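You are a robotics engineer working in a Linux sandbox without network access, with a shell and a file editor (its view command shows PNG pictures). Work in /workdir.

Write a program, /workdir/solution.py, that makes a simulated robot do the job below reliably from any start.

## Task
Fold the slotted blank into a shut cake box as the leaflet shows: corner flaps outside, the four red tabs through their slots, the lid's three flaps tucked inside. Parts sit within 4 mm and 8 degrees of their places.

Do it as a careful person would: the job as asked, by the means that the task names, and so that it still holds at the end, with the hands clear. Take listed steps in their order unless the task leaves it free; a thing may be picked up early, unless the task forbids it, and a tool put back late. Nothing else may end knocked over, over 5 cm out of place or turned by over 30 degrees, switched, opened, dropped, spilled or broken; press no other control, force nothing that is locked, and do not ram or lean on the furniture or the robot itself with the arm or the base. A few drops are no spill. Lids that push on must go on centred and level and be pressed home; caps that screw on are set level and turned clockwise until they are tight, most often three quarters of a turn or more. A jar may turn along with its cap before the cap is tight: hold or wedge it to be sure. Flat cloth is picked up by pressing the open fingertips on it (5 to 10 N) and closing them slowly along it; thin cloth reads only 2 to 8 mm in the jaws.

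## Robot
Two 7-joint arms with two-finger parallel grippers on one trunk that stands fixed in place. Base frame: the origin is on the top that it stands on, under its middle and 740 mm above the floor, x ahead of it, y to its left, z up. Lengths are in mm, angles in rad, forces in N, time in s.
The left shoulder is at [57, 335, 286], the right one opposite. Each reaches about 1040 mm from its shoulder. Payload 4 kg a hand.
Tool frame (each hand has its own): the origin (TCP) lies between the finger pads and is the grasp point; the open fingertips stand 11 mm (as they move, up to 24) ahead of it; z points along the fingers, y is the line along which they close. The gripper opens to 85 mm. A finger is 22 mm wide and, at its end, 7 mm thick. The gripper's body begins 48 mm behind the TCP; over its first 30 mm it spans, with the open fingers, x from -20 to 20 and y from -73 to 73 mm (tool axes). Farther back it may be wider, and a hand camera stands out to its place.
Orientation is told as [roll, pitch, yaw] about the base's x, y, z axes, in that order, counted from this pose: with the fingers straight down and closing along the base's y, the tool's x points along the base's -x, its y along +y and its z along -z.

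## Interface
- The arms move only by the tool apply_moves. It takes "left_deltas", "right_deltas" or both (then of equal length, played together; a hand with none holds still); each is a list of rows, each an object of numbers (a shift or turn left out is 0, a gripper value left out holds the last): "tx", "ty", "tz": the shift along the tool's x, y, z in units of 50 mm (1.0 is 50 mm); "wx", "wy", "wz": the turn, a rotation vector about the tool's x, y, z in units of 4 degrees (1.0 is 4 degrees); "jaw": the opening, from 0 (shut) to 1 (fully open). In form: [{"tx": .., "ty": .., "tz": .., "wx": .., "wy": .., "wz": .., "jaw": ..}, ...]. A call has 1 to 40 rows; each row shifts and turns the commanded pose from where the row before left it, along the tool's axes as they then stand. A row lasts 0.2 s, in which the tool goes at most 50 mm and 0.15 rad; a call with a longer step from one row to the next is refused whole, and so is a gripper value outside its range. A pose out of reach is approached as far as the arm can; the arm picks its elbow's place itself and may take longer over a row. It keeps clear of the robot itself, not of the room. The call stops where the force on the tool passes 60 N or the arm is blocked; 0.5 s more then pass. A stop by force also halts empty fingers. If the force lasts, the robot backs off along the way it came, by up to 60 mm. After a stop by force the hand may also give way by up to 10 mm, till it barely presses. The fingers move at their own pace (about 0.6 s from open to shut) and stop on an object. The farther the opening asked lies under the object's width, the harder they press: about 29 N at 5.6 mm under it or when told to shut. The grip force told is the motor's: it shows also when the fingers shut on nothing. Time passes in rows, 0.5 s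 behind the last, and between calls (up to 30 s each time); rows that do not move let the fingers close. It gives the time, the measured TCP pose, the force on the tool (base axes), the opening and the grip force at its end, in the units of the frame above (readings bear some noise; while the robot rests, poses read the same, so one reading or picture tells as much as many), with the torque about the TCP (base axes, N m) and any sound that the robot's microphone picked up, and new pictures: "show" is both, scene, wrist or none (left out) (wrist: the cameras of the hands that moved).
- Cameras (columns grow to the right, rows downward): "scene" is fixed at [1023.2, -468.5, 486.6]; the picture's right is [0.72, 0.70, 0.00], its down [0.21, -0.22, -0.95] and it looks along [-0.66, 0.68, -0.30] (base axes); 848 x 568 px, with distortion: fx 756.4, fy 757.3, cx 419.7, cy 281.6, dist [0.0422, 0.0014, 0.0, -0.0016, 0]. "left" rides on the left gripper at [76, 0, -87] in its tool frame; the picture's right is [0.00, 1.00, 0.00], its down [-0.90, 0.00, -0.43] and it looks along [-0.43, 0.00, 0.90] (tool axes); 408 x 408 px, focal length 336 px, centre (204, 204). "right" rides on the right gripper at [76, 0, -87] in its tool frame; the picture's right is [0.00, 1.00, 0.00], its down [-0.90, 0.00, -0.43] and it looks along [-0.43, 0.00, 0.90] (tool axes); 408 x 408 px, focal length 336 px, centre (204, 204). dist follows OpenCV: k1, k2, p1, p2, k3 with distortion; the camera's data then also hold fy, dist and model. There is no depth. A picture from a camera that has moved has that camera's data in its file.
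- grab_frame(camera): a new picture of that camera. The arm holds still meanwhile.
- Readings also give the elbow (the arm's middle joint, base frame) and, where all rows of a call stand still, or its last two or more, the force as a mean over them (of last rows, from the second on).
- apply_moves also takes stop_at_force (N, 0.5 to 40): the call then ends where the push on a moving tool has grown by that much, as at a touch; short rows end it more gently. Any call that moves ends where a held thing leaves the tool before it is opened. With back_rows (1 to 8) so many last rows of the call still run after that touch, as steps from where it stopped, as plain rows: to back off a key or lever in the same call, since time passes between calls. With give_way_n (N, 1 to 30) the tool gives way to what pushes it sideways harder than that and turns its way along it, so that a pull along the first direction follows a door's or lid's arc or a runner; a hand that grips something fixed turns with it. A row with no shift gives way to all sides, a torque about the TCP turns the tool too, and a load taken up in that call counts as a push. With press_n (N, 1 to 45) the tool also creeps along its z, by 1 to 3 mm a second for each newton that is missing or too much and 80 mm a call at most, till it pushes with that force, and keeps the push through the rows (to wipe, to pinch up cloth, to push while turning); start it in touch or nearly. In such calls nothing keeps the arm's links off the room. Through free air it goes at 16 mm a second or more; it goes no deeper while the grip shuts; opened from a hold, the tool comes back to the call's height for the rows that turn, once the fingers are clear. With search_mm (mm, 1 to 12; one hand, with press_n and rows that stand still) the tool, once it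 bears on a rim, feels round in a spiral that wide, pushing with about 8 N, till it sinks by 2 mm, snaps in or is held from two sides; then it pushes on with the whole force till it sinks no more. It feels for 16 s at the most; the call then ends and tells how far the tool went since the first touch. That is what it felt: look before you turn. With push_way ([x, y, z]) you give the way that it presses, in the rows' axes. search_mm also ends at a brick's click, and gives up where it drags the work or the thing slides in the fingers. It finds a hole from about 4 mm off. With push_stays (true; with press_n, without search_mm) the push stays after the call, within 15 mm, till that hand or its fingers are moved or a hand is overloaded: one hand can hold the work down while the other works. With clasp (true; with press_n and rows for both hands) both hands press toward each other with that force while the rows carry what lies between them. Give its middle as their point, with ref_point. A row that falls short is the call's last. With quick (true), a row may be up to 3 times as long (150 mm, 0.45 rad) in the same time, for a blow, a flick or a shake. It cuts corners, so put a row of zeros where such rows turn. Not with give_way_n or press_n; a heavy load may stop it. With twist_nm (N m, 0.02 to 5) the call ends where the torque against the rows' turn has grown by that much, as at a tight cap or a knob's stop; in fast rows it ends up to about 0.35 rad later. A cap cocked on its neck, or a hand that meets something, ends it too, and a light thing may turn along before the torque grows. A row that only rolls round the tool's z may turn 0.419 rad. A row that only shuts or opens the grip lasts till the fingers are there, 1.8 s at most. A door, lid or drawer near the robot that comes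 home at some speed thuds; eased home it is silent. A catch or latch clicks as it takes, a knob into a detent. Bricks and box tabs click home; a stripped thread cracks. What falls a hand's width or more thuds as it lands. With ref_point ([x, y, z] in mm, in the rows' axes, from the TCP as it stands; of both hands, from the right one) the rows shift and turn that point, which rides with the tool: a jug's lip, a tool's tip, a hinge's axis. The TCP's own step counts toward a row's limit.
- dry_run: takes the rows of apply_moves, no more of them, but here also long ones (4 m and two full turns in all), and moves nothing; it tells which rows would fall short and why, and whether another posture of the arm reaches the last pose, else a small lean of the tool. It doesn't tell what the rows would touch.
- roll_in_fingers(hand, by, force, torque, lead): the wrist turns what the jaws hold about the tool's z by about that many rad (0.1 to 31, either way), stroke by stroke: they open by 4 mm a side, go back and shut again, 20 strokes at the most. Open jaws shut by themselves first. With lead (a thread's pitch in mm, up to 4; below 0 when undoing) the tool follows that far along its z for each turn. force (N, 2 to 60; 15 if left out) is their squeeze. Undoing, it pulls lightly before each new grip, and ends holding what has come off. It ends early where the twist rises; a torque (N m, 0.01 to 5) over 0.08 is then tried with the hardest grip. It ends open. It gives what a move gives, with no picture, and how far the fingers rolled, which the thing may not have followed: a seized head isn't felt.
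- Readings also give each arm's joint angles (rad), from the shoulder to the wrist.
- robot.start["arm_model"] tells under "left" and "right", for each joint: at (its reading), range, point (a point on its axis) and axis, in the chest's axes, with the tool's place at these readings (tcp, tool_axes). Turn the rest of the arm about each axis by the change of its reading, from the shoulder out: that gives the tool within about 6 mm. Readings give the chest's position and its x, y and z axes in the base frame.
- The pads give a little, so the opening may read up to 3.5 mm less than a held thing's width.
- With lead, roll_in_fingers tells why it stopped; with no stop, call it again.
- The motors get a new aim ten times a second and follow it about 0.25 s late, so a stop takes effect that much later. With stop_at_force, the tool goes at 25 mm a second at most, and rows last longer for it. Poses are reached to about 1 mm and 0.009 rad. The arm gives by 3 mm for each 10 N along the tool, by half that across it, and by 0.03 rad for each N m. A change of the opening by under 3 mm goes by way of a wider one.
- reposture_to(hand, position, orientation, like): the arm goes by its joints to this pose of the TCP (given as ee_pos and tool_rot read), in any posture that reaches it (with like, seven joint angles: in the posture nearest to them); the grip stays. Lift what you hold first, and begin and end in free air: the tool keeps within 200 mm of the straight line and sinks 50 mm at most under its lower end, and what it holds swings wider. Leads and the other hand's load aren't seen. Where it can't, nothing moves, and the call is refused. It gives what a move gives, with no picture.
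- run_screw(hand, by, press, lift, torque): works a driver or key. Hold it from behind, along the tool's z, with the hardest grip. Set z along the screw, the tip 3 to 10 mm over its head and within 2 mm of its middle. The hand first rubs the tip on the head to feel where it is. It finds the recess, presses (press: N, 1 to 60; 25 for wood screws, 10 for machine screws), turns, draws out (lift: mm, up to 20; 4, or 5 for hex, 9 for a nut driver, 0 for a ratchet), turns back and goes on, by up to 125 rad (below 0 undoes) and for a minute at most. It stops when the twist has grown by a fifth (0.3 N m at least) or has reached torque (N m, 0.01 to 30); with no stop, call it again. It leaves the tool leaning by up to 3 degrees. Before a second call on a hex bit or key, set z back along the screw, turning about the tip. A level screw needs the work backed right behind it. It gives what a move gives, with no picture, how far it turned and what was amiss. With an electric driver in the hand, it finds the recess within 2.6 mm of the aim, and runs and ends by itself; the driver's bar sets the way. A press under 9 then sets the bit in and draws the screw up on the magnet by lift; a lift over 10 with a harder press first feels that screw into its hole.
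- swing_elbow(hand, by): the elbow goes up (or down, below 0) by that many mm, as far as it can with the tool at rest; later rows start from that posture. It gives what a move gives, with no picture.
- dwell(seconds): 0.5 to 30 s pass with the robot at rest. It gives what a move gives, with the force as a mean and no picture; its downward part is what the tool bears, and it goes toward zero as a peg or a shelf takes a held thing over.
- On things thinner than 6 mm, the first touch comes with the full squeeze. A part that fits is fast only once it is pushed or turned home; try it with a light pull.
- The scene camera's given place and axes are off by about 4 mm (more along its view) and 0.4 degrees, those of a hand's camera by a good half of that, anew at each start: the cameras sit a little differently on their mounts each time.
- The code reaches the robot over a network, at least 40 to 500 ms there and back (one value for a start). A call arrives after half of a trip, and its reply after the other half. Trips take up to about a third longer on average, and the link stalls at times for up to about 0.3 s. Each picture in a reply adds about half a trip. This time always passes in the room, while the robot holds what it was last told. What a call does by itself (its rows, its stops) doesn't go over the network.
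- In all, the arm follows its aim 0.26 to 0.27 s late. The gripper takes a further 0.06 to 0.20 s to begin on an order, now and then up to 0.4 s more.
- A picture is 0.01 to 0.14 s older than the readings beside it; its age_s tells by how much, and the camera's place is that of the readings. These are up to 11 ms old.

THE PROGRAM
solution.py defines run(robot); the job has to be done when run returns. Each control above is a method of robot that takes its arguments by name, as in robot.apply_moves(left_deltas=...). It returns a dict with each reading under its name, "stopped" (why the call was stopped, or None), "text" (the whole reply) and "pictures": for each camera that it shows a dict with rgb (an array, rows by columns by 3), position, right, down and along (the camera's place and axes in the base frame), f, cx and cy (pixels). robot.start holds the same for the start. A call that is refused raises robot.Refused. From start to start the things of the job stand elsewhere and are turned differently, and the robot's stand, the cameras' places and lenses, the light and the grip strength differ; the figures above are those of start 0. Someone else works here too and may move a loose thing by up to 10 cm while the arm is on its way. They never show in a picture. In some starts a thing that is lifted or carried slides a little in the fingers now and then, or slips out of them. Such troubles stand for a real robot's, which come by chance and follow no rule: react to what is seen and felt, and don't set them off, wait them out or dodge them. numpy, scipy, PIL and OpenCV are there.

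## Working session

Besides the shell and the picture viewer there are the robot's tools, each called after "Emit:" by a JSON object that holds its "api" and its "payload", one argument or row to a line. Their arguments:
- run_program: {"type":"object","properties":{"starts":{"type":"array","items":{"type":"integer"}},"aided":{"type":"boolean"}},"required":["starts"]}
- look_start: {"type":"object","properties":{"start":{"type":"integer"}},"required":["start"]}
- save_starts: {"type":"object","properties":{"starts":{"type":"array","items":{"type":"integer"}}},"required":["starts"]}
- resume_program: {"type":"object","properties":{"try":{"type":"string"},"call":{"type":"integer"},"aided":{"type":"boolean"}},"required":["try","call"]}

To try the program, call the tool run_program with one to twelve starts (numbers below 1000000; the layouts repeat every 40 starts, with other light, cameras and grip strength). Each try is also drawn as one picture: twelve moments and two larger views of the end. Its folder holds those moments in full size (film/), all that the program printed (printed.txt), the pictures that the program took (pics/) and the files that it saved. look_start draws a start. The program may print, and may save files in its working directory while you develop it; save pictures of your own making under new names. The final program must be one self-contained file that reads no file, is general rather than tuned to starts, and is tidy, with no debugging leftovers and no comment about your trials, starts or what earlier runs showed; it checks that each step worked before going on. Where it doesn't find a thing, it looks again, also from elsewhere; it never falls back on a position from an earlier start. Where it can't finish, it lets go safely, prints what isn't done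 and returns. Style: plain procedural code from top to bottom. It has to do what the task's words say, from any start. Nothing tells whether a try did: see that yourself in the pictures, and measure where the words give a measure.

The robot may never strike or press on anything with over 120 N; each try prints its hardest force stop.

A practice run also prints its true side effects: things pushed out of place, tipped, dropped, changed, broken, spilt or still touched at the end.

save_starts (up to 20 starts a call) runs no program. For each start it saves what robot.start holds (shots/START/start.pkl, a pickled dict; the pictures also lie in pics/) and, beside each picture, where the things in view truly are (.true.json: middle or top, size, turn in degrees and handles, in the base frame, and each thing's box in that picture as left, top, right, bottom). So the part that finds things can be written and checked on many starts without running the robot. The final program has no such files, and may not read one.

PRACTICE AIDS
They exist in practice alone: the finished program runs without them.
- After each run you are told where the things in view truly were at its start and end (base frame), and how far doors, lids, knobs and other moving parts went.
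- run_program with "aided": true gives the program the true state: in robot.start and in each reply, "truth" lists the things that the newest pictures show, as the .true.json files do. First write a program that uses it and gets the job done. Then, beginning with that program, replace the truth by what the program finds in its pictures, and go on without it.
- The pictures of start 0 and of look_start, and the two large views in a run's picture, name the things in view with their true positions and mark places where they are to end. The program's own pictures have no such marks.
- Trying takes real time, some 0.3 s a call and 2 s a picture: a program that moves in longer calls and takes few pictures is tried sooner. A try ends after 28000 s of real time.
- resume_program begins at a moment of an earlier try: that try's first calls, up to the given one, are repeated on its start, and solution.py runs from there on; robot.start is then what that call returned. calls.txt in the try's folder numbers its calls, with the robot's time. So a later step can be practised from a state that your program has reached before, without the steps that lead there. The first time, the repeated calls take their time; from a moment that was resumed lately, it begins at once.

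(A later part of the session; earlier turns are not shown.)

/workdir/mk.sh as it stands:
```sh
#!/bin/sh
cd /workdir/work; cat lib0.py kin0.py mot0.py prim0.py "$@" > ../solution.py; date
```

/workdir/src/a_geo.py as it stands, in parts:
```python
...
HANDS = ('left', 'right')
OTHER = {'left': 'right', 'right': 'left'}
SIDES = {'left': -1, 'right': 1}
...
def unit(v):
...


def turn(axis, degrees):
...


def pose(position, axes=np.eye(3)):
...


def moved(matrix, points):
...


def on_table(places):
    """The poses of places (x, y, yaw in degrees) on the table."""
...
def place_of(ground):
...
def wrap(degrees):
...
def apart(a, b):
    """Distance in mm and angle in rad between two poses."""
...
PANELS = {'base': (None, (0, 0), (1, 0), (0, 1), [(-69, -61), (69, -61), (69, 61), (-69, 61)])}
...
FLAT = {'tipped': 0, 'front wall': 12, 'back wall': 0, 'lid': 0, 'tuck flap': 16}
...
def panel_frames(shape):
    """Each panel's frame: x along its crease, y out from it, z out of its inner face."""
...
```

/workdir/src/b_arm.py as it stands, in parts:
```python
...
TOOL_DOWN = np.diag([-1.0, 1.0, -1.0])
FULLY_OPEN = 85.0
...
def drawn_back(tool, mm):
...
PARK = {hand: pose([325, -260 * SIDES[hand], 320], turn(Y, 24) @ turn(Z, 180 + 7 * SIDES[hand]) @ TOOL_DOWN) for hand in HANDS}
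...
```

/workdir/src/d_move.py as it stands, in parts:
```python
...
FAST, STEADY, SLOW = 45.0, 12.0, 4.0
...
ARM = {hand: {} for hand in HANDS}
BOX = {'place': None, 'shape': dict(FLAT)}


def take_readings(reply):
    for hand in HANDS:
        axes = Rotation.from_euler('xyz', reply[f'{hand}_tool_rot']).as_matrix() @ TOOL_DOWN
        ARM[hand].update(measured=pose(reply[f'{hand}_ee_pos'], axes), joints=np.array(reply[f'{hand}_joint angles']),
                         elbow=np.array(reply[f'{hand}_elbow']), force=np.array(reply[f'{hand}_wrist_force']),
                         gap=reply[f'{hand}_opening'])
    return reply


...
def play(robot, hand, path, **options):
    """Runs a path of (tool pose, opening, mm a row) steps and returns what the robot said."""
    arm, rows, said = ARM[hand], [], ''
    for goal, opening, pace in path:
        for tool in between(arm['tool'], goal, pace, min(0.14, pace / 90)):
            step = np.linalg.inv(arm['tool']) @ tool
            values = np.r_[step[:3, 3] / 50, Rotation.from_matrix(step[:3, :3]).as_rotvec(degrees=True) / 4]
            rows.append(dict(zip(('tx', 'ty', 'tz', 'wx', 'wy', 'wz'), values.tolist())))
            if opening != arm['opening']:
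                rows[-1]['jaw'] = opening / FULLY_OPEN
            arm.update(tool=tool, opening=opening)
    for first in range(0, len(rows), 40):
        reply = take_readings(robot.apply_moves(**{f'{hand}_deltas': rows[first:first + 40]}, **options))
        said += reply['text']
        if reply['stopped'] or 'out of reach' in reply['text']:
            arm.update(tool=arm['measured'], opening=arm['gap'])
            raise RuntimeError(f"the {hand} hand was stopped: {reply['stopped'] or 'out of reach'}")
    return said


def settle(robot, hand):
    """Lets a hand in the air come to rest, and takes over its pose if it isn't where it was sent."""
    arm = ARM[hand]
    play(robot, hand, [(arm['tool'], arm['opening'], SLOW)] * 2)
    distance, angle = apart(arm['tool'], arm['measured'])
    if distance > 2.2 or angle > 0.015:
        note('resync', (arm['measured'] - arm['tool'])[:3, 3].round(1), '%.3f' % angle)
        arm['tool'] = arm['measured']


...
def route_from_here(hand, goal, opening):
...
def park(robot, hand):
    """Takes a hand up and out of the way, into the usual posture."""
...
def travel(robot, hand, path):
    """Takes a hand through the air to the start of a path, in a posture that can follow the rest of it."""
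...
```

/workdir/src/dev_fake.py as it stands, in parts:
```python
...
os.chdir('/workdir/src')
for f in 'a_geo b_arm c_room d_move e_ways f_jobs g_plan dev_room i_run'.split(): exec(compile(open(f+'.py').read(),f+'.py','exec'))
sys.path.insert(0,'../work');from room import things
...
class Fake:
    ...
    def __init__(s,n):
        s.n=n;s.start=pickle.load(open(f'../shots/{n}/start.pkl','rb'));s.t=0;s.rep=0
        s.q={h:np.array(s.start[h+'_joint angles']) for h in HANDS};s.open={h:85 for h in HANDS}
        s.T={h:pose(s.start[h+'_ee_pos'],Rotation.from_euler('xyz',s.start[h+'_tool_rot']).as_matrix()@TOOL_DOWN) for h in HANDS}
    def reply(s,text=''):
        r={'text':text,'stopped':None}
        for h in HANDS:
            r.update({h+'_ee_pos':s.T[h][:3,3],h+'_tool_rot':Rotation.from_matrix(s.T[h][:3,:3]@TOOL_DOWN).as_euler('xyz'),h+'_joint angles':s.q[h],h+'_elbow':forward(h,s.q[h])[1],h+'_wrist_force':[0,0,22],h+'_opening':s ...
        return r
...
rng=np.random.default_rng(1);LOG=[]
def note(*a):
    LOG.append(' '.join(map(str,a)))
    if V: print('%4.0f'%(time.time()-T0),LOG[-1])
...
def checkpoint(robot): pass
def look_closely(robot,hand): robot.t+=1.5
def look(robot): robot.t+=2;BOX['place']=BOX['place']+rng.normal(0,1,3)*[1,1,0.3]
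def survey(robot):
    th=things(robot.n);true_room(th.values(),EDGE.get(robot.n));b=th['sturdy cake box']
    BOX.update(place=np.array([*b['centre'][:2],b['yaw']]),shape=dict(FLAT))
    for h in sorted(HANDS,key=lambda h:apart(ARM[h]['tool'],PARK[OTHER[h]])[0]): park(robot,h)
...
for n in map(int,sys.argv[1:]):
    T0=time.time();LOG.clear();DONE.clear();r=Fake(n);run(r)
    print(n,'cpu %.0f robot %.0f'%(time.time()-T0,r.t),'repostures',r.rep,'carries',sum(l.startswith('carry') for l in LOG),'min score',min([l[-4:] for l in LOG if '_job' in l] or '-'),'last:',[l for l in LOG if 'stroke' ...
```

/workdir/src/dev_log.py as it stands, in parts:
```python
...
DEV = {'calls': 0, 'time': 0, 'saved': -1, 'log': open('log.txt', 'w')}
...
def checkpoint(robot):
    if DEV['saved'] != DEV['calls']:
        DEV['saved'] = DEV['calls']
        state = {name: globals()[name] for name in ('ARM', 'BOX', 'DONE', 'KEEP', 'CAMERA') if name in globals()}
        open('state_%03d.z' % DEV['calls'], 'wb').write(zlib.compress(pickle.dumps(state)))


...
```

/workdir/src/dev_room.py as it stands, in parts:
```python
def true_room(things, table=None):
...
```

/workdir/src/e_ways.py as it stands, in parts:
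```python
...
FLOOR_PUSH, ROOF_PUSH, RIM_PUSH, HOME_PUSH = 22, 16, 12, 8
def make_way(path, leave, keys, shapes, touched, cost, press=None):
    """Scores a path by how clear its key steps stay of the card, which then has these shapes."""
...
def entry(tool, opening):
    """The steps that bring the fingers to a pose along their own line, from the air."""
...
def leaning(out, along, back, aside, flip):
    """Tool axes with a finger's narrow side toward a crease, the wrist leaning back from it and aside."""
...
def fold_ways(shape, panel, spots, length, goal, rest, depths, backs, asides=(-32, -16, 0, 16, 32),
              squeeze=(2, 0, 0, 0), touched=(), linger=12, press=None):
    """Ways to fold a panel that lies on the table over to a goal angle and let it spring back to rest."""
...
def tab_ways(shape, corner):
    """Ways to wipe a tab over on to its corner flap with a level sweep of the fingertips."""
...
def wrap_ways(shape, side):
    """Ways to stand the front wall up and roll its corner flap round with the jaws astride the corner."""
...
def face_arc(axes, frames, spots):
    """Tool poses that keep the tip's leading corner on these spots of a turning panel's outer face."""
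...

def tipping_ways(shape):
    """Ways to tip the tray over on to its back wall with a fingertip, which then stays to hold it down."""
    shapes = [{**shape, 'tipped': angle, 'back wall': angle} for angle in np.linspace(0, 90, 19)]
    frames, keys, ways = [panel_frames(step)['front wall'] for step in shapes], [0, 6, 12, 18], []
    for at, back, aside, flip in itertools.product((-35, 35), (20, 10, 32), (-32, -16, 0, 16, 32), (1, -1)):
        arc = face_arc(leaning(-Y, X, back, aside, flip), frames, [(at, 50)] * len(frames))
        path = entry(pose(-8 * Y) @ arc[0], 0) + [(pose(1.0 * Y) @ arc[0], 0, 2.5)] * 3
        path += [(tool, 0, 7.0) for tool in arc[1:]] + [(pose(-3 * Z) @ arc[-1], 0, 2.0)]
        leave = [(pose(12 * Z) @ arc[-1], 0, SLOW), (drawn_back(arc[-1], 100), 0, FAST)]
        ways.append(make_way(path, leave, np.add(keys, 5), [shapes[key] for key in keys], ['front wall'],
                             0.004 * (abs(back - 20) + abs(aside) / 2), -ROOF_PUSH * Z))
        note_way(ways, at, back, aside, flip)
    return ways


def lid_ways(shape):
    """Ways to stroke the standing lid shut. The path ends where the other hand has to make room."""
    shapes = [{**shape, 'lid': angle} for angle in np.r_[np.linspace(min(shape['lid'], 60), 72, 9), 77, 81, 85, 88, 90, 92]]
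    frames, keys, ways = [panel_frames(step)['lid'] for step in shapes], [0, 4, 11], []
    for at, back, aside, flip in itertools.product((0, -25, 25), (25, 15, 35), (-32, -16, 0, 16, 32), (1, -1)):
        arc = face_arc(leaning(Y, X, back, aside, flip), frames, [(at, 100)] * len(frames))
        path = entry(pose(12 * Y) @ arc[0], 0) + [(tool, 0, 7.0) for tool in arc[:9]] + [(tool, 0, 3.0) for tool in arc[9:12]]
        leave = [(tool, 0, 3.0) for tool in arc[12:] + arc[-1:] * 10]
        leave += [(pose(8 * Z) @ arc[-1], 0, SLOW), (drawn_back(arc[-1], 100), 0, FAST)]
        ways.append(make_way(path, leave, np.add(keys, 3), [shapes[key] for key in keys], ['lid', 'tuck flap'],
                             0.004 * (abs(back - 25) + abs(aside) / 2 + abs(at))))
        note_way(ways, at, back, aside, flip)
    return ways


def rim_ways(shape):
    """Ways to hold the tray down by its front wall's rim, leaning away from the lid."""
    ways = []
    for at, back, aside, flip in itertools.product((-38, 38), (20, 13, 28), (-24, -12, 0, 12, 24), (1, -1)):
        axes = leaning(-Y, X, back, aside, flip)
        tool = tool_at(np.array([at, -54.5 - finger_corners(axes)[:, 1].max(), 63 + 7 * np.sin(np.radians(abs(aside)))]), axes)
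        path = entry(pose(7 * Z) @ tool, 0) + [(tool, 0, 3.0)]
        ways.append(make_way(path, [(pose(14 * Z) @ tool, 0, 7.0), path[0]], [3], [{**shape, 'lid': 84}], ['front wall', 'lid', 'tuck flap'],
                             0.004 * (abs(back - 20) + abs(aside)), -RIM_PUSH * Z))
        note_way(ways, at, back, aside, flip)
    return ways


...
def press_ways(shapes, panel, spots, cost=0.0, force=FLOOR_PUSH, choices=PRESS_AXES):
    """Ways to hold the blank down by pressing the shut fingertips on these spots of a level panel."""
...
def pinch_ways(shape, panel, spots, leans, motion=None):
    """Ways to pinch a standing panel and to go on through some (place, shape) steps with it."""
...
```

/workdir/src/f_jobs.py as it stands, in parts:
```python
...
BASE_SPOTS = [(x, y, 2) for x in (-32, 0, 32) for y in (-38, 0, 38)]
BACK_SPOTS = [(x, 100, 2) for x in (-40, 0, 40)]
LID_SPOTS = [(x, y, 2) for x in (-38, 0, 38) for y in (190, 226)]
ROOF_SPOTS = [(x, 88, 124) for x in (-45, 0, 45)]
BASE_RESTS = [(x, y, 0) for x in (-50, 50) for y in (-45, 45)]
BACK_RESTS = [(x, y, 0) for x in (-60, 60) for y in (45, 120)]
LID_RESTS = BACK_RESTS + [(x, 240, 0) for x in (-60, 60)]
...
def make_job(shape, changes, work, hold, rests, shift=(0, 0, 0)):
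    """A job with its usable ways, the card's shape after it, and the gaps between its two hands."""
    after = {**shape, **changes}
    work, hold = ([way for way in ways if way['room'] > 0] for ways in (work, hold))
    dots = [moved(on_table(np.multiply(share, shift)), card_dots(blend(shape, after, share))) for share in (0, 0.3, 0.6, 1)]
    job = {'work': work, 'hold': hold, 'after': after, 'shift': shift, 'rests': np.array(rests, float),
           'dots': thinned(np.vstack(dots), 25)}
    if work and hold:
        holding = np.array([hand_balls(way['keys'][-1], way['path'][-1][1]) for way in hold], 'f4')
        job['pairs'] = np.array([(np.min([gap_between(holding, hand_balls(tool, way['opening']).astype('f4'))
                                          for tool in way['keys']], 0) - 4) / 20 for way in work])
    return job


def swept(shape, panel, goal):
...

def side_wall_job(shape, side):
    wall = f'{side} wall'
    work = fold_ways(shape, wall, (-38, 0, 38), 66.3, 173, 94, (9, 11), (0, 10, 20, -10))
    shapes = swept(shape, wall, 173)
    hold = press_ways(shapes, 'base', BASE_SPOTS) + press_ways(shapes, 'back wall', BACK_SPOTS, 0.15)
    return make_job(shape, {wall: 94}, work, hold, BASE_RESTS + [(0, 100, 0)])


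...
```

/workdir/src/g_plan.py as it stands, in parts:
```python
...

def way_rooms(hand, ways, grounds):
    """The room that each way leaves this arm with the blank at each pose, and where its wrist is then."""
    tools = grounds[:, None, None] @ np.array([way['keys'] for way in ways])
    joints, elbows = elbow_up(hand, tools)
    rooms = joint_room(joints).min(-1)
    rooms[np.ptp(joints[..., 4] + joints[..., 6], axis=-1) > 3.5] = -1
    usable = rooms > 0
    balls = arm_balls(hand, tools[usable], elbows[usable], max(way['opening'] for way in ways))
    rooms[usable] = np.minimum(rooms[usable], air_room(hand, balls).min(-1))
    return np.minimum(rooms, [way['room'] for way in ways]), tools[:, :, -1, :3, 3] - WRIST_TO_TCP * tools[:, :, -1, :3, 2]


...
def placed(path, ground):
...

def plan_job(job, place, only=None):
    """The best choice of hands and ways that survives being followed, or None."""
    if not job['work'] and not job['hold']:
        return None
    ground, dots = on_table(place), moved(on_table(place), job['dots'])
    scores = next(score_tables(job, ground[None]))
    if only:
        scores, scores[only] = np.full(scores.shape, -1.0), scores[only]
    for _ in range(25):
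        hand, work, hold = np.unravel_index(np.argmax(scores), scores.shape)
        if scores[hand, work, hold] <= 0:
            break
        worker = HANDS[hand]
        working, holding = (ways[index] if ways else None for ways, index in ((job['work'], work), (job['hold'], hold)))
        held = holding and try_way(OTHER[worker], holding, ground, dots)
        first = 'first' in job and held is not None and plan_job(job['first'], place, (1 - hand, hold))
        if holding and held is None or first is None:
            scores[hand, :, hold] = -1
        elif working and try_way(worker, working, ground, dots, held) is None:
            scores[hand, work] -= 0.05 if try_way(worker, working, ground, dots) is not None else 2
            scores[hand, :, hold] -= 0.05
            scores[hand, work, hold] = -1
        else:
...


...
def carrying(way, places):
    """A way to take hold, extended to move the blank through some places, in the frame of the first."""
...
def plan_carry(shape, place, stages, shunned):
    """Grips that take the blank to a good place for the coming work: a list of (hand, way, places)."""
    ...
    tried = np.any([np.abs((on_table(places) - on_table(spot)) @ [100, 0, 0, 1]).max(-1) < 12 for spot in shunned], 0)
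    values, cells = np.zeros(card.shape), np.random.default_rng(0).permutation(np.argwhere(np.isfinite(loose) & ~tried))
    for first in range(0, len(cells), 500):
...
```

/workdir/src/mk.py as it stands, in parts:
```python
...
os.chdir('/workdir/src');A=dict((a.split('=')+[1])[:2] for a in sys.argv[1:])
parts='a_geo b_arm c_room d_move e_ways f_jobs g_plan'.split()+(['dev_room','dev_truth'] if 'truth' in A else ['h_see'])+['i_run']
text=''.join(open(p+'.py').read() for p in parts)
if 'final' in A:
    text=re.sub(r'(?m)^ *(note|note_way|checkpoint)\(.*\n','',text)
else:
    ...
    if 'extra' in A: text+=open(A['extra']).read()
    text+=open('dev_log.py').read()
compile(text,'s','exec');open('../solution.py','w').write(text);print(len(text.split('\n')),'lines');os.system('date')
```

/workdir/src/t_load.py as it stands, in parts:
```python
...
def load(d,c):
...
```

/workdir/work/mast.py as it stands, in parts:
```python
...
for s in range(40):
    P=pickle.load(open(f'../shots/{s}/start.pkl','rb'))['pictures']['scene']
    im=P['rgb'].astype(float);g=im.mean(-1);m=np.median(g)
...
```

Emit:
{"api": "resume_program", "payload": {
  "try": "030_start19",
  "call": 373,
  "aided": true
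}}

```text
start 19: the program ran to its end; ended at 1086 s after 35 calls; force stops 0; side effects: none; picture: runs/031_start19/film.png
truly, at the start (base frame, mm): sturdy cake box middle [220.0, -12.0, 1.0], turned -166.0 degrees; cake box leaflet middle [487.0, -317.0, 133.0], turned -87.0 degrees; green staff t-shirt middle [607.0, 143.0, 44.0], its own corners (two of the hem, then the upper outer ends) [[513.0, 135.0, 4.0], [617.0, 162.0, 2.0], [526.0, 14.0, 12.0], [538.0, 202.0, 1.0]], the middle of its top edge [717.0, 111.0, 5.0], 12% lying open; sturdy cake box left dust flap middle [350.0, -174.0, 6.0], turned to 14.0 degrees (shut 90.0, open 0.0); sturdy cake box front left tab middle [304.0, 90.0, 12.0], turned to 16.0 degrees (shut 84.0, open 0.0); sturdy cake box back left tab middle [342.0, -64.0, 8.0], turned to 16.0 degrees (shut 84.0, open 0.0); sturdy cake box tuck flap middle [282.0, -262.0, 4.0], turned to 16.0 degrees (shut 90.0, open 0.0); sturdy cake box back left corner flap middle [325.0, -82.0, 3.0], turned to 10.0 degrees (shut 90.0, open 0.0); sturdy cake box front left corner flap middle [280.0, 98.0, 10.0], turned to 10.0 degrees (shut 90.0, open 0.0); sturdy cake box lid middle [265.0, -194.0, 1.0], turned to -0.0 degrees (shut 90.0, open 0.0); sturdy cake box left wall middle [319.0, 13.0, 9.0], turned to 14.0 degrees (shut 90.0, open 0.0); sturdy cake box back wall middle [243.0, -103.0, 1.0], turned to -0.0 degrees (shut 90.0, open 0.0); sturdy cake box right dust flap middle [181.0, -215.0, 6.0], turned to 14.0 degrees (shut 90.0, open 0.0); sturdy cake box front wall middle [198.0, 79.0, 8.0], turned to 12.0 degrees (shut 90.0, open 0.0); sturdy cake box back right corner flap middle [160.0, -123.0, 3.0], turned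 to 10.0 degrees (shut 90.0, open 0.0)
truly, at the end (base frame, mm): sturdy cake box middle [254.0, -240.0, 1.0], turned 43.0 degrees; sturdy cake box lid middle [254.0, -239.0, 68.0], turned to 89.7 degrees (shut 90.0, open 0.0); sturdy cake box tuck flap middle [295.0, -282.0, 58.0], turned to 94.0 degrees (shut 90.0, open 0.0); sturdy cake box right dust flap middle [301.0, -195.0, 47.0], turned to 95.7 degrees (shut 90.0, open 0.0); sturdy cake box front wall middle [296.0, -284.0, 34.0], turned to 89.8 degrees (shut 90.0, open 0.0); sturdy cake box front right corner flap middle [338.0, -225.0, 33.0], turned to 90.1 degrees (shut 90.0, open 0.0); cake box leaflet middle [487.0, -317.0, 133.0], turned -87.0 degrees; sturdy cake box right wall middle [305.0, -192.0, 35.0], turned to 89.7 degrees (shut 90.0, open 0.0); sturdy cake box left dust flap middle [207.0, -283.0, 47.0], turned to 95.8 degrees (shut 90.0, open 0.0); sturdy cake box front left corner flap middle [234.0, -323.0, 33.0], turned to 88.0 degrees (shut 90.0, open 0.0); sturdy cake box back right corner flap middle [274.0, -157.0, 33.0], turned to 89.4 degrees (shut 90.0, open 0.0); sturdy cake box left wall middle [204.0, -287.0, 35.0], turned to 89.9 degrees (shut 90.0, open 0.0); sturdy cake box back wall middle [213.0, -195.0, 34.0], turned to 90.5 degrees (shut 90.0, open 0.0); sturdy cake box back right tab middle [282.0, -173.0, 20.0], turned to 80.8 degrees (shut 84.0, open 0.0); green staff t-shirt middle [607.0, 143.0, 44.0], its own corners (two of the hem, then the upper outer ends) [[513.0, 135.0, 4.0], [617.0, 162.0, 2.0], [526.0, 14.0, 12.0], [538.0, 202.0, 1.0]], the middle of its top edge [717.0, 111.0, 5.0], 12% lying open
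truly, parts that move: sturdy cake box left dust flap turns from 90 (shut) to 0 (open) degrees: 14 at the start, 14 to 95.9 on the way, 95.8 at the end; sturdy cake box front left tab turns from 84 (shut) to 0 (open) degrees: 16 at the start, 16 to 16 on the way, 16 at the end; sturdy cake box back left tab turns from 84 (shut) to 0 (open) degrees: 16 at the start, 16 to 92 on the way, 91.9 at the end; sturdy cake box tuck flap turns from 90 (shut) to 0 (open) degrees: 16 at the start, 16 to 113.5 on the way, 94 at the end; sturdy cake box back left corner flap turns from 90 (shut) to 0 (open) degrees: 10 at the start, 10 to 89.7 on the way, 89.6 at the end; sturdy cake box front left corner flap turns from 90 (shut) to 0 (open) degrees: 10 at the start, 10 to 88.4 on the way, 88 at the end; sturdy cake box lid turns from 90 (shut) to 0 (open) degrees: -0 at the start, -0.2 to 89.7 on the way, 89.7 at the end; sturdy cake box left wall turns from 90 (shut) to 0 (open) degrees: 14 at the start, 14 to 90 on the way, 89.9 at the end
377  981   press right 7.3 
378  982   press right -0.6 
378  982 way right -38 20 0 1 F [-0. -1. 13.] 
380  991 resync [-0.4  1.9 -1.5] 0.004
381  991 probe left 0 25 0 1 15
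383  999  step 10 e [-0.5  0.5  0.5] F [-0.3  0.9  0.3] slid [ 0.  0. -0.] {} 
385 1001  step 11 e [-0.9  0.5  0.7] F [0.6 0.2 1.1] slid [ 0.  0. -0.] {'l': 70.6} 
387 1003  step 12 e [0.1 0.4 0.8] F [0.3 0.1 1.4] slid [ 0.  0. -0.] {'l': 75.4, 'tf': 98.0} 
389 1005  step 13 e [-0.5  0.4  1.2] F [0.8 0.2 0.7] slid [ 0.  0. -0.] {'l': 79.3, 'tf': 107.5} 
391 1007  step 14 e [-0.5  0.8  1.7] F [0.4 1.2 2.8] slid [ 0. -0. -0.] {'l': 82.6, 'tf': 113.5} 
394 1011 1 [-0.2  0.6  4.1] {'l': 85.3, 'tf': 94.3, 'fw': 90.1, 'rdf': 95.7, 'ldf': 95.8} False
396 1013 2 [-0.4  2.3  3.8] {'l': 87.4, 'tf': 94.5, 'fw': 90.0, 'rdf': 95.7, 'ldf': 95.8} False
398 1015 3 [0.  0.4 4. ] {'l': 89.2, 'tf': 94.3, 'fw': 89.9, 'rdf': 95.7, 'ldf': 95.8} False
400 1018 13 [-0.5  0.6  3.6] {'l': 89.6, 'tf': 94.0, 'fw': 89.8, 'rdf': 95.7, 'ldf': 95.8} False
402 1021 15 [-0.1  0.6 -0.9] {'l': 89.7, 'tf': 94.0, 'ldf': 95.8, 'rdf': 95.7, 'fw': 89.8} False
406 1058 look scene moved [ 0.   0.2 -2.9 -0. ] fit 0.5 {'fw': 89.8, 'l': 89.7}
406 1058 all {'l': 89.7, 'tf': 94.0, 'rdf': 95.7, 'fw': 89.8, 'frcf': 90.1, 'rw': 89.7, 'ldf': 95.8, 'flcf': 88.0, 'lw': 89.9, 'bw': 90.5, 'brt': 80.8, 'blt': 91.9}
408 1085 look scene moved [ 0.  0. -0. -0.] fit 0.5 {}
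408 1085 all {'l': 89.7, 'tf': 94.0, 'rdf': 95.7, 'fw': 89.8, 'frcf': 90.1, 'rw': 89.7, 'ldf': 95.8, 'flcf': 88.0, 'lw': 89.9, 'bw': 90.5, 'brt': 80.8, 'blt': 91.9}
408 1085 end
```

```bash
cd /workdir/src
python3 - <<'E'
s=open('e_ways.py').read()
s=s.replace('''def tipping_ways(shape):''','''def flap_ways(shape, corner):
    """Ways to push the corner flap of a standing wall home with a fingertip."""
    flap, (end, side), ways = f'{corner} corner flap', corner.split(), []
    shapes = [{**shape, flap: angle} for angle in np.linspace(min(shape[flap], 80), 98, 8)]
    frames, out = [panel_frames(step)[flap] for step in shapes], SIDES[side] * X
    for back, aside, flip in itertools.product((25, 15, 35), (-32, -16, 0, 16, 32), (1, -1)):
        arc = face_arc(leaning(out, Y, back, aside, flip), frames, [(30, 24)] * len(frames))
        path = entry(pose(-9 * frames[0][:3, 2]) @ arc[0], 0) + [(tool, 0, 3.0) for tool in arc]
        away = pose(12 * out) @ arc[-1]
        ways.append(make_way(path, [(away, 0, STEADY), (drawn_back(away, 100), 0, FAST)], [2, 3, 9],
                             [shape, shapes[0], {**shape, flap: 90}], [flap, f'{corner} tab', f'{end} wall', f'{side} wall'],
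                             0.004 * (abs(back - 25) + abs(aside) / 2), -HOME_PUSH * out))
        note_way(ways, back, aside, flip)
    return ways


def tipping_ways(shape):''')
s=s.replace("[3], [{**shape, 'lid': 84}], ['front wall', 'lid', 'tuck flap']","[0, 1, 3], [shape, shape, {**shape, 'lid': 84}], ['front wall', 'lid', 'tuck flap']")
s=s.replace("arc[-1:] * 10]","arc[-1:] * 3]").replace("88, 90, 92]]","88, 91, 93]]")
open('e_ways.py','w').write(s)

s=open('f_jobs.py').read()
a=s.index('def side_wall_job')
s=s[:a]+'''def side_wall_job(shape, wall):
    work = fold_ways(shape, wall, (-38, 0, 38), 66.3, 173, 94, (9, 11), (0, 10, 20, -10), linger=12 + 25 * (shape[wall] > 70))
    shapes = swept(shape, wall, 173)
    hold = press_ways(shapes, 'base', BASE_SPOTS) + press_ways(shapes, 'back wall', BACK_SPOTS, 0.15)
    return make_job(shape, {wall: 93}, work, hold, BASE_RESTS + [(0, 100, 0)])


def tab_job(shape, tab):
    end, side, _ = tab.split()
    rests = BASE_RESTS + [(85 * SIDES[side], -80 if end == 'front' else 80, 0)]
    return make_job(shape, {tab: 83}, tab_ways(shape, f'{end} {side}'), press_ways([shape], 'base', BASE_SPOTS), rests)


def loosen_flap_job(shape, flap):
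    touched = [flap.replace('corner flap', 'tab'), 'back wall']
    work = fold_ways(shape, flap, (36,), 30, 100, 52, (6, 8), (0, -8, 6), touched=touched, linger=4)
    return make_job(shape, {flap: 52}, work, press_ways([shape], 'base', BASE_SPOTS), BASE_RESTS + BACK_RESTS)


def front_corner_job(shape, flap):
    side = flap.split()[1]
    if shape['front wall'] > 80 and shape[flap] > 40:
        return push_home_job(shape, flap)
    hold = press_ways(swept(shape, 'front wall', 90), 'base', BASE_SPOTS)
    return make_job(shape, {'front wall': 90, flap: 90}, wrap_ways(shape, side), hold, BASE_RESTS)


def push_home_job(shape, flap):
    work = flap_ways(shape, flap.removesuffix(' corner flap'))
    if shape['tipped']:
        return make_job(shape, {flap: 90}, work, press_ways([shape], 'front wall', ROOF_SPOTS, 0, ROOF_PUSH), BACK_RESTS)
    return make_job(shape, {flap: 90}, work, press_ways([shape], 'base', BASE_SPOTS), BASE_RESTS)


def back_corner_job(shape, flap):
    """The tray is tipped on to its back wall, so that the table holds that wall square."""
    side, tipped = flap.split()[1], {**shape, 'tipped': 90, 'back wall': 90}
    if shape['back wall'] > 80 and not shape['tipped']:
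        return push_home_job(shape, flap)
    work = fold_ways({**tipped, flap: min(shape[flap], 75)}, flap, (36,), 30, 90, 100, (10, 12), (32, 24, 42),
                     squeeze=(0, 0, 0, 4), touched=[f'back {side} tab', f'{side} wall', 'back wall'], linger=1,
                     press=-HOME_PUSH * SIDES[side] * X)
    if shape['tipped']:
        return make_job(shape, {flap: 90}, work, press_ways([shape], 'front wall', ROOF_SPOTS, 0, ROOF_PUSH), BACK_RESTS)
    rests = LID_RESTS + [(0, -10, 0)]
    first = make_job(shape, {}, tipping_ways(shape), press_ways([tipped], 'lid', LID_SPOTS), rests)
    return {**make_job(shape, {'tipped': 90, 'back wall': 90, flap: 90}, work, first['work'], rests), 'first': first}


def lid_flap_job(shape, flap):
    if flap == 'tuck flap':
        work = fold_ways(shape, flap, (-35, 0, 35), 19, 164, 92, (5, 5), (0, -8))
    else:
        work = fold_ways(shape, flap, (62,), 60, 166, 92, (9, 14), (0, 10, 20, -10))
    shapes = swept(shape, flap, 166)
    hold = press_ways(shapes, 'lid', LID_SPOTS) + press_ways(shapes, 'front wall', ROOF_SPOTS, 0.2, ROOF_PUSH)
    return make_job(shape, {flap: 92 if flap == 'tuck flap' else 95}, work, hold, LID_RESTS)


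def set_down_job(shape, swing):
    """The tray goes back on to its base, and may swing about the middle of its back crease meanwhile."""
    motion = [((*(61 * Y - turn(Z, share * swing) @ (61 * Y))[:2], share * swing), {**shape, 'tipped': 90 * (1 - share)})
              for share in np.linspace(0, 1, 13)]
    hold = [way for side in SIDES for way in pinch_ways(shape, f'{side} wall', (-15, 0, 15, 25), (15, 25, 35, 45), motion)]
    rests = np.vstack([moved(on_table(motion[-1][0]), BASE_RESTS), BACK_RESTS])
    return make_job(shape, {'tipped': 0}, [], hold, rests, motion[-1][0])


def lid_job(shape, _):
    """The holding fingertip also guides the tuck flap in past the rim, and then makes room."""
    return {**make_job(shape, {'lid': 90}, lid_ways(shape), rim_ways(shape), BASE_RESTS), 'holder leaves first': True}


def next_step(shape, tired=()):
    """The first step of the leaflet that isn't done: what makes its jobs, and the parts that are left."""
    def under(names, angle):
        return [name for name in names if shape[name] < angle or name in tired]

    front, back = ([f'{end} {side} corner flap' for side in SIDES] for end in ('front', 'back'))
    walls_down, lid_down = shape['back wall'] < 80, shape['tipped'] or shape['back wall'] < 80
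    steps = [(side_wall_job, under([f'{side} wall' for side in SIDES], 87) * (shape['front wall'] < 80)),
             (tab_job, under([flap.replace('corner flap', 'tab') for flap in front + back if shape[flap] < 25], 72)),
             (loosen_flap_job, under(back, 40) * walls_down),
             (front_corner_job, under(front, 78)),
             (back_corner_job, under(back, 78)),
             (lid_flap_job, (under(['left dust flap', 'right dust flap'], 91) + under(['tuck flap'], 80)) * bool(lid_down)),
             (set_down_job, [0, -35, 35] * bool(shape['tipped'])),
             (lid_job, under(['lid'], 85))]
    return next(((make, parts) for make, parts in steps if parts), (None, []))
'''
s=s.replace("job = {'work': work, 'hold': hold, 'after': after,","job = {'work': work, 'hold': hold, 'changes': changes, 'after': after,")
open('f_jobs.py','w').write(s)

s=open('g_plan.py').read()
s=s.replace("def plan_job(job, place, only=None):","def plan_job(job, place, whim=0.0, only=None):")
s=s.replace('''    """The best choice of hands and ways that survives being followed, or None."""''','''    """The best choice of hands and ways that survives being followed, or None. A whim varies the choice."""''')
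s=s.replace("    if only:\n","    scores += (scores > 0) * whim * (DICE.random((2, scores.shape[1], 1)) + DICE.random((2, 1, scores.shape[2])))\n    if only:\n")
s=s.replace("plan_job(job['first'], place, (1 - hand, hold))","plan_job(job['first'], place, whim, (1 - hand, hold))")
s=s.replace("def way_rooms","DICE = np.random.default_rng(0)\n\n\ndef way_rooms")
s=s.replace("np.random.default_rng(0).permutation","DICE.permutation")
open('g_plan.py','w').write(s)

s=open('d_move.py').read()
s=s.replace('''def take_readings(reply):
''','''def take_readings(reply):
    BOX['time'] = reply['time']
''')
s=s.replace("BOX = {'place': None, 'shape': dict(FLAT)}","BOX = {'place': None, 'shape': dict(FLAT), 'pushed home': {}, 'time': 0}")
s=s.replace('''    """Runs a path of (tool pose, opening, mm a row) steps and returns what the robot said."""
    arm, rows, said = ARM[hand], [], \'\'''','''    """Runs a path of (tool pose, opening, mm a row) steps and returns the robot's last reply."""
    arm, rows = ARM[hand], []''')
s=s.replace("        said += reply['text']\n","        note_heard(reply)\n").replace("    return said\n","    return reply\n")
s=s.replace('''    """Lets a hand in the air come to rest, and takes over its pose if it isn't where it was sent."""
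    arm = ARM[hand]
    play(robot, hand, [(arm['tool'], arm['opening'], SLOW)] * 2)''','''    """Lets a hand in the air come to rest and returns its picture. Takes over its pose if it is astray."""
    arm = ARM[hand]
    reply = play(robot, hand, [(arm['tool'], arm['opening'], SLOW)] * 2, show='wrist')''')
s=s.replace("        arm['tool'] = arm['measured']\n\n","        arm['tool'] = arm['measured']\n    return reply['pictures'][hand]\n\n")
open('d_move.py','w').write(s)
s=open('dev_log.py').read()
s=s.replace("def note_way",'''def note_heard(reply):
    for line in reply['text'].split('\\n'):
        if 'heard' in line: note('   ', line)


def note_way''')
open('dev_log.py','w').write(s)
s=open('mk.py').read()
s=s.replace("(note|note_way|checkpoint)","(note|note_\\w+|checkpoint)").replace("(['dev_room','dev_truth'] if 'truth' in A else ['h_see'])","['h_look']+(['dev_room','dev_truth'] if 'truth' in A else ['h_see'])")
open('mk.py','w').write(s)
E
cat > i_run.py <<'E'


# ---------------------------------------------------------------- doing the work

TAB_HOLDS_S = 700


def press(robot, hand, push, idle):
    """Goes on, a little at a time, until the fingertips push with about this force. Returns whether they do."""
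    arm, way = ARM[hand], unit(push)
    for _ in range(5):
        missing = (push + arm['force'] - idle) @ way
        if missing < 0.2 * np.linalg.norm(push):
            return True
        deeper = pose(min(4 if way[2] < -0.9 else 1.5, missing / 2.5) * way)
        arm['ground'] = deeper @ arm['ground']
        play(robot, hand, [(deeper @ arm['tool'], arm['opening'], 2.0)])
    return False


def begin(robot, hand, way):
    """Takes a hand from its parking place to the card, aims by its camera, and follows a way."""
    arm = ARM[hand]
    travel(robot, hand, placed(way['path'] + way['leave'], on_table(BOX['place'])))
    aim(settle(robot, hand), hand)
    arm.update(ground=on_table(BOX['place']), way=way)
    idle = arm['force']
    play(robot, hand, placed(way['path'][1:], arm['ground']))
    if way['press'] is not None and not press(robot, hand, arm['ground'][:3, :3] @ way['press'], idle) and way['press'][2]:
        raise RuntimeError(f'the {hand} hand found nothing to press on')
    note('  way', hand, *way.get('name', ''), 'F', ((arm['force'] - idle) @ arm['ground'][:3, :3]).round())


def leave(robot, hand):
    arm = ARM[hand]
    play(robot, hand, placed(arm['way']['leave'], arm['ground']))
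    arm['way'] = None


def carry_out(robot, job, plan):
    """Does a job with one hand holding and the other working, and looks at what came of it."""
    worker, holder, before = plan['worker'], OTHER[plan['worker']], (BOX['place'], dict(BOX['shape']))
    if plan['steady']:
        begin(robot, worker, plan['steady'])
    begin(robot, holder, plan['hold'])
    BOX['shape'].update({name: job['after'][name] for name in ('tipped', 'back wall')})
    BOX['place'] = place_of(on_table(BOX['place']) @ on_table(job['shift']))
    if plan['steady']:
        leave(robot, worker)
        park(robot, worker)
    if plan['work']:
        begin(robot, worker, plan['work'])
        BOX['shape'].update(job['changes'])
        BOX['pushed home'].update({name: BOX['time'] for name in job['changes'] if 'corner' in name and plan['work']['press'] is not None})
        if 'holder leaves first' in job:
            leave(robot, holder)
        leave(robot, worker)
        inspect(settle(robot, worker), worker, job['changes'])
        park(robot, worker)
    if ARM[holder]['way']:
        leave(robot, holder)
    inspect(settle(robot, holder), holder, job['changes'])
    park(robot, holder)
    take_stock(robot, [before])


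def relocate(robot, stages, shunned):
    """Moves the blank to where both hands can do the coming work."""
    for hand, way, track in plan_carry(BOX['shape'], BOX['place'], stages, shunned):
        note('carry', hand, 'pinch' if way['turns'] else 'drag', track[0].round(), '->', track[-1].round())
        before, error = (BOX['place'], dict(BOX['shape'])), BOX['place'] - track[0]
        error[2] = wrap(error[2])
        if np.abs(error).max() > 15:
            return
        track = track + error * np.linspace([1, 1, 1], [0, 0, not way['turns']], len(track))
        begin(robot, hand, carrying(way, track))
        BOX['place'] = track[-1]
        leave(robot, hand)
        park(robot, hand)
        take_stock(robot, [before])


def let_go(robot):
    """Takes both hands off the card, straight back along their fingers, and parks them."""
    for hand in sorted(HANDS, key=lambda hand: -ARM[hand].get('since', 0)):
        arm = ARM[hand]
        if arm['way']:
            opening, arm['way'] = arm['way']['opening'], None
            play(robot, hand, [(arm['tool'], opening, SLOW)] * 2 + [(drawn_back(arm['tool'], 90), opening, STEADY)])
    for hand in sorted(HANDS, key=lambda hand: apart(ARM[hand]['tool'], PARK[OTHER[hand]])[0]):
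        park(robot, hand)


def coming_stages(jobs):
    """These jobs, and the jobs of the next two steps as they will be by then."""
    stages, shape = [jobs], dict(BOX['shape'])
    for _ in range(2):
        for job in stages[-1]:
            shape.update(job['changes'])
        make, parts = next_step(shape)
        if parts:
            stages.append([make(dict(shape), part) for part in parts])
    return stages


def advance(robot, make, parts, whim, shunned):
    """Does the easiest of these parts, or else moves the blank. Returns the part that was worked on."""
    jobs = [make(dict(BOX['shape']), part) for part in parts]
    plans = [plan_job(job, BOX['place'], whim) for job in jobs]
    scores = [plan['score'] if plan else 0 for plan in plans]
    best = int(np.argmax(scores))
    if scores[best] <= (0 if shunned else 0.6):
        shunned.append(BOX['place'])
        return relocate(robot, coming_stages(jobs), shunned)
    for hand in HANDS:
        calibrate(robot, hand)
    note(make.__name__, parts[best], plans[best]['worker'], '%.2f' % scores[best])
    carry_out(robot, jobs[best], plans[best])
    shunned.clear()
    return parts[best]


def fold_box(robot):
    """Works through the leaflet, each time from the first step that the pictures show as not done."""
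    tries, troubles, shunned = {}, 0, []
    while True:
        checkpoint(robot)
        tired = [flap for flap, time in BOX['pushed home'].items() if BOX['time'] - time > TAB_HOLDS_S and BOX['shape']['lid'] < 20]
        make, parts = next_step(BOX['shape'], tired)
        if not parts:
            return
        failed = max(tries.get((make, part), 0) for part in parts)
        if failed > 4 or len(shunned) > 5:
            raise RuntimeError(f'repeated tries did not fold: {", ".join(map(str, parts))}')
        try:
            part = advance(robot, make, parts, 0.1 * min(3, failed + troubles), shunned)
            tries[make, part] = tries.get((make, part), 0) + 1
        except (RuntimeError, robot.Refused) as trouble:
            note('TROUBLE', trouble, loud=True)
            troubles += 1
            if troubles > 8:
                raise
            let_go(robot)
            take_stock(robot, [])


def run(robot):
    take_readings(robot.start)
    for hand in HANDS:
        ARM[hand].update(tool=ARM[hand]['measured'], opening=FULLY_OPEN, way=None)
    try:
        survey(robot)
        fold_box(robot)
        print('The box is folded and shut.')
    except (RuntimeError, robot.Refused) as trouble:
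        print('Not done:', trouble)
E
cat > h_look.py <<'E'


# ---------------------------------------------------------------- looking round

OVERLOOK = {hand: pose([440, -220 * SIDES[hand], 315], turn(Z, 180 + 15 * SIDES[hand]) @ TOOL_DOWN) for hand in HANDS}
VIEW_AXES = [turn(Z, toward) @ turn(Y, lean) @ turn(Z, roll) @ TOOL_DOWN
             for lean in (0, 22) for toward in range(0, 360, 60) for roll in range(0, 360, 45) if lean or not toward]


def view_from(robot, hand, spot, distance, used):
    """Takes a picture down the fingers at a spot, turned as unlike the used poses as the arm allows."""
    tools = np.array([drawn_back(pose(spot, axes), distance) for axes in VIEW_AXES])
    rooms = way_rooms(hand, [{'keys': tool[None], 'opening': 40, 'room': 1} for tool in tools], np.eye(4)[None])[0][0]
    unlike = [min([apart(tool, other)[1] for other in used], default=0) for tool in tools]
    for index in np.argsort(-(np.minimum(rooms, 0.6) * 2 + unlike))[:12]:
        route = rooms[index] > 0 and route_from_here(hand, tools[index], FULLY_OPEN)
        if route:
            play(robot, hand, route)
            used.append(tools[index])
            return settle(robot, hand)
    return None
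E
cat > dev_truth.py <<'E'


from scipy.optimize import least_squares
EDGE = {0: 300, 8: 390, 13: 300, 14: 200, 15: 250, 16: 300, 23: 300, 25: 300, 29: 300, 32: 300, 34: 300, 37: 300, 39: 300}
PIVOT = {'left wall': 0, 'right wall': 0, 'front wall': 0, 'back wall': 0, 'lid': 0, 'tuck flap': 0}
PIVOT.update({n: 33.9 for n in PANELS if 'corner' in n})
CAMERA, SHOTS = {}, []


def from_truth(truth):
    seen = {t['name'][16:] or 'box': t for t in truth if 'sturdy' in t['name']}
    now = {n: t['now'] for n, t in seen.items() if 'now' in t}
    shape = {**BOX['shape'], **now}
    names = [n for n in seen if n in PIVOT]
    def miss(p):
        frames = panel_frames({**shape, 'tipped': p[3]})
        spots = [moved(on_table(p[:3]) @ frames[n], [[PIVOT[n], 0, 0]])[0] - seen[n]['pivot'] for n in names]
        if 'box' in seen:
            spots.append(moved(on_table(p[:3]) @ frames['base'], [[0, 0, 0]])[0] - seen['box']['centre'])
        return np.r_[np.ravel(spots), 0.01 * (p - first)]
    first = np.r_[BOX['place'], BOX['shape']['tipped']]
    fit = least_squares(miss, first)
    return fit.x, now, np.abs(fit.fun).max()


def brief(name):
    return ''.join(w[0] for w in name.split())


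def record(kind, camera, hands_off, names=()):
    reply = DEV['reply']
    p, now, worst = from_truth(reply['truth'])
    picture = dict(reply['pictures'][camera]); picture['rgb'] = cv2.imencode('.png', picture['rgb'])[1].tobytes()
    shot = dict(kind=kind, camera=camera, picture=picture, place=BOX['place'], shape=dict(BOX['shape']), true=p, now=now, names=list(names), call=DEV['calls'],
                arms={h: {k: v for k, v in ARM[h].items() if k != 'way'} for h in HANDS})
    pickle.dump(shot, open('shot_%03d_%s.pkl' % (DEV['calls'], camera), 'wb'))
    odd = {brief(n): a for n, a in sorted(now.items()) if abs(a - BOX['shape'][n]) > 1.0}
    shift = p - np.r_[BOX['place'], BOX['shape']['tipped']]
    if hands_off and odd or np.abs(shift[:3]).max() > 2: note('   ', kind, camera, 'moved', shift.round(1), odd if hands_off else '')
    BOX['place'] = p[:3]
    if hands_off:
        BOX['shape'].update(now)
        if kind == 'stock': BOX['shape']['tipped'] = 90 * (p[3] > 45)
    return np.abs(shift[:3]).max()


def aim(picture, hand):
    if record('aim', hand, False) > 10:
        raise RuntimeError('the blank has moved')


def inspect(picture, hand, names):
    record('inspect', hand, True, names)


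def take_stock(robot, others):
    robot.grab_frame(camera='scene')
    record('stock', 'scene', True)


def calibrate(robot, hand):
    if hand not in CAMERA:
        used = CAMERA[hand] = []
        for distance in (260, 140, 260, 140):
            if view_from(robot, hand, moved(on_table(BOX['place']), [[0, 30, 0]])[0], distance, used):
                record('calib', hand, False)
        note('calib', hand, len(used), ['%.1f' % apart(used[0], u)[1] for u in used])
        park(robot, hand)


def survey(robot):
    things = {t['name']: t for t in robot.start['truth']}
    box = things['sturdy cake box']
    BOX['place'] = np.array([*box['centre'][:2], box['yaw']])
    shots = [t for t in STARTS if np.abs(np.array(t[:2]) - box['centre'][:2]).max() < 3]
    true_room(things.values(), shots[0][2] if shots else None)
    DEV['reply'] = robot.start
    for camera in ('scene', 'left', 'right'): record('start', camera, False)
    for hand in sorted(HANDS, key=lambda hand: apart(ARM[hand]['tool'], PARK[OTHER[hand]])[0]):
        park(robot, hand)
    for hand in HANDS:
        settle(robot, hand); record('survey', hand, False)
        play(robot, hand, [(OVERLOOK[hand], FULLY_OPEN, FAST)])
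        settle(robot, hand); record('survey', hand, False)
    robot.grab_frame(camera='scene'); record('survey', 'scene', False)
    for hand in HANDS: park(robot, hand)
    take_stock(robot, [])
E
python3 - <<'E'
import sys;sys.path.insert(0,'/workdir/work');from room import things
import pickle,numpy as np
EDGE = {0: 300, 8: 390, 13: 300, 14: 200, 15: 250, 16: 300, 23: 300, 25: 300, 29: 300, 32: 300, 34: 300, 37: 300, 39: 300}
L=[(*things(s)['sturdy cake box']['centre'][:2],EDGE.get(s)) for s in range(40)]
open('dev_truth.py','a').write('\n\nSTARTS = %r\n'%L)
print({things(s)['sturdy cake box']['centre'][2] for s in range(40)})
P=np.array([[pickle.load(open(f'../shots/{s}/start.pkl','rb'))[h+'_ee_pos'] for h in('left','right')] for s in range(40)]);print(P.min(0),P.max(0))
s=open('dev_fake.py').read()
s=s.replace("g_plan dev_room i_run","g_plan h_look dev_room i_run").replace("r={'text':text,'stopped':None}","r={'text':text,'stopped':None,'time':s.t,'pictures':{'left':1,'right':1}}")
a=s.index("def look_closely");b=s.index("def survey")
s=s[:a]+'''def aim(*a): pass
def inspect(*a): pass
def note_heard(r): pass
CAMERA={}
def calibrate(robot,hand):
    if hand not in CAMERA:
        used=CAMERA[hand]=[]
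        for distance in (260,140,260,140): view_from(robot,hand,moved(on_table(BOX['place']),[[0,30,0]])[0],distance,used)
        note('calib',hand,len(used),['%.1f'%apart(used[0],u)[1] for u in used]);park(robot,hand)
def take_stock(robot,o): robot.t+=2;BOX['place']=BOX['place']+rng.normal(0,1,3)*[1,1,0.3]
'''+s[b:]
s=s.replace("DONE.clear();","CAMERA.clear();BOX['pushed home'].clear();").replace("def note(*a):","def note(*a,loud=0):\n    if loud: print('   ',*a)")
s=s.replace("s.start=pickle.load(open(f'../shots/{n}/start.pkl','rb'));","s.start=pickle.load(open(f'../shots/{n}/start.pkl','rb'));s.start['time']=0;")
s=s.replace("+'_wrist_force':[0,0,22]","+'_wrist_force':np.array([0,0,22.])*(ARM[h].get('way') is not None)")
open('dev_fake.py','w').write(s)
E
OMP_NUM_THREADS=1 python3 dev_fake.py 19 | grep -v "  way" | cut -c1-200
```

```text
{1.0}
[[ 363.7  -76.6  181.5]
 [ 350.7 -615.4  238.8]] [[543.  628.  342.8]
 [523.2  85.4 342.9]]
  11 carry left drag [ 220.  -12. -166.] -> [ 245.  138. -166.]
  14 calib left 4 ['0.0', '3.1', '1.6', '1.6']
  14 calib right 4 ['0.0', '3.1', '1.6', '1.6']
  14 side_wall_job left wall left 1.27
  16 side_wall_job right wall left 1.15
  17 tab_job front left tab left 1.50
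  17 tab_job back left tab right 1.36
  18 tab_job front right tab right 1.34
  18 tab_job back right tab right 1.26
  19 loosen_flap_job back right corner flap right 1.47
  20 loosen_flap_job back left corner flap right 1.44
  20 front_corner_job front left corner flap left 1.38
  31 carry left pinch [ 239.  140. -165.] -> [ 364.   90. -240.]
  31 front_corner_job front right corner flap left 1.49
  62 carry left pinch [369.  89. 120.] -> [  69. -186.  285.]
  69 back_corner_job back right corner flap right 1.05
  70 back_corner_job back left corner flap left 1.35
  72 lid_flap_job left dust flap left 1.33
  74 lid_flap_job right dust flap right 1.23
  75 lid_flap_job tuck flap left 1.08
  78 carry right pinch [  68. -188.  -76.] -> [ 218. -288.   14.]
  79 set_down_job 35 left 1.22
  79 lid_job lid left 1.50
The box is folded and shut.
```

```bash
cd /workdir/src; python3 - <<'E'
s=open('i_run.py').read()
s=s.replace("key=lambda hand: -ARM[hand].get('since', 0))","key=lambda hand: -ARM[hand]['since'])")
s=s.replace("arm.update(ground=on_table(BOX['place']), way=way)","arm.update(ground=on_table(BOX['place']), way=way, since=BOX['time'])")
s=s.replace("opening=FULLY_OPEN, way=None)","opening=FULLY_OPEN, way=None, since=0)")
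open('i_run.py','w').write(s)
s=open('dev_log.py').read()
s=s.replace("for name in ('ARM', 'BOX', 'DONE', 'KEEP', 'CAMERA')","for name in ('ARM', 'BOX', 'KEEP', 'CAMERA')")
open('dev_log.py','w').write(s)
E
python3 mk.py truth quiet; df -h /workdir | tail -1
```

```text
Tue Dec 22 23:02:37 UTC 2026
1458 lines
/dev/vda        252G  1.8G   80G   3% /
```

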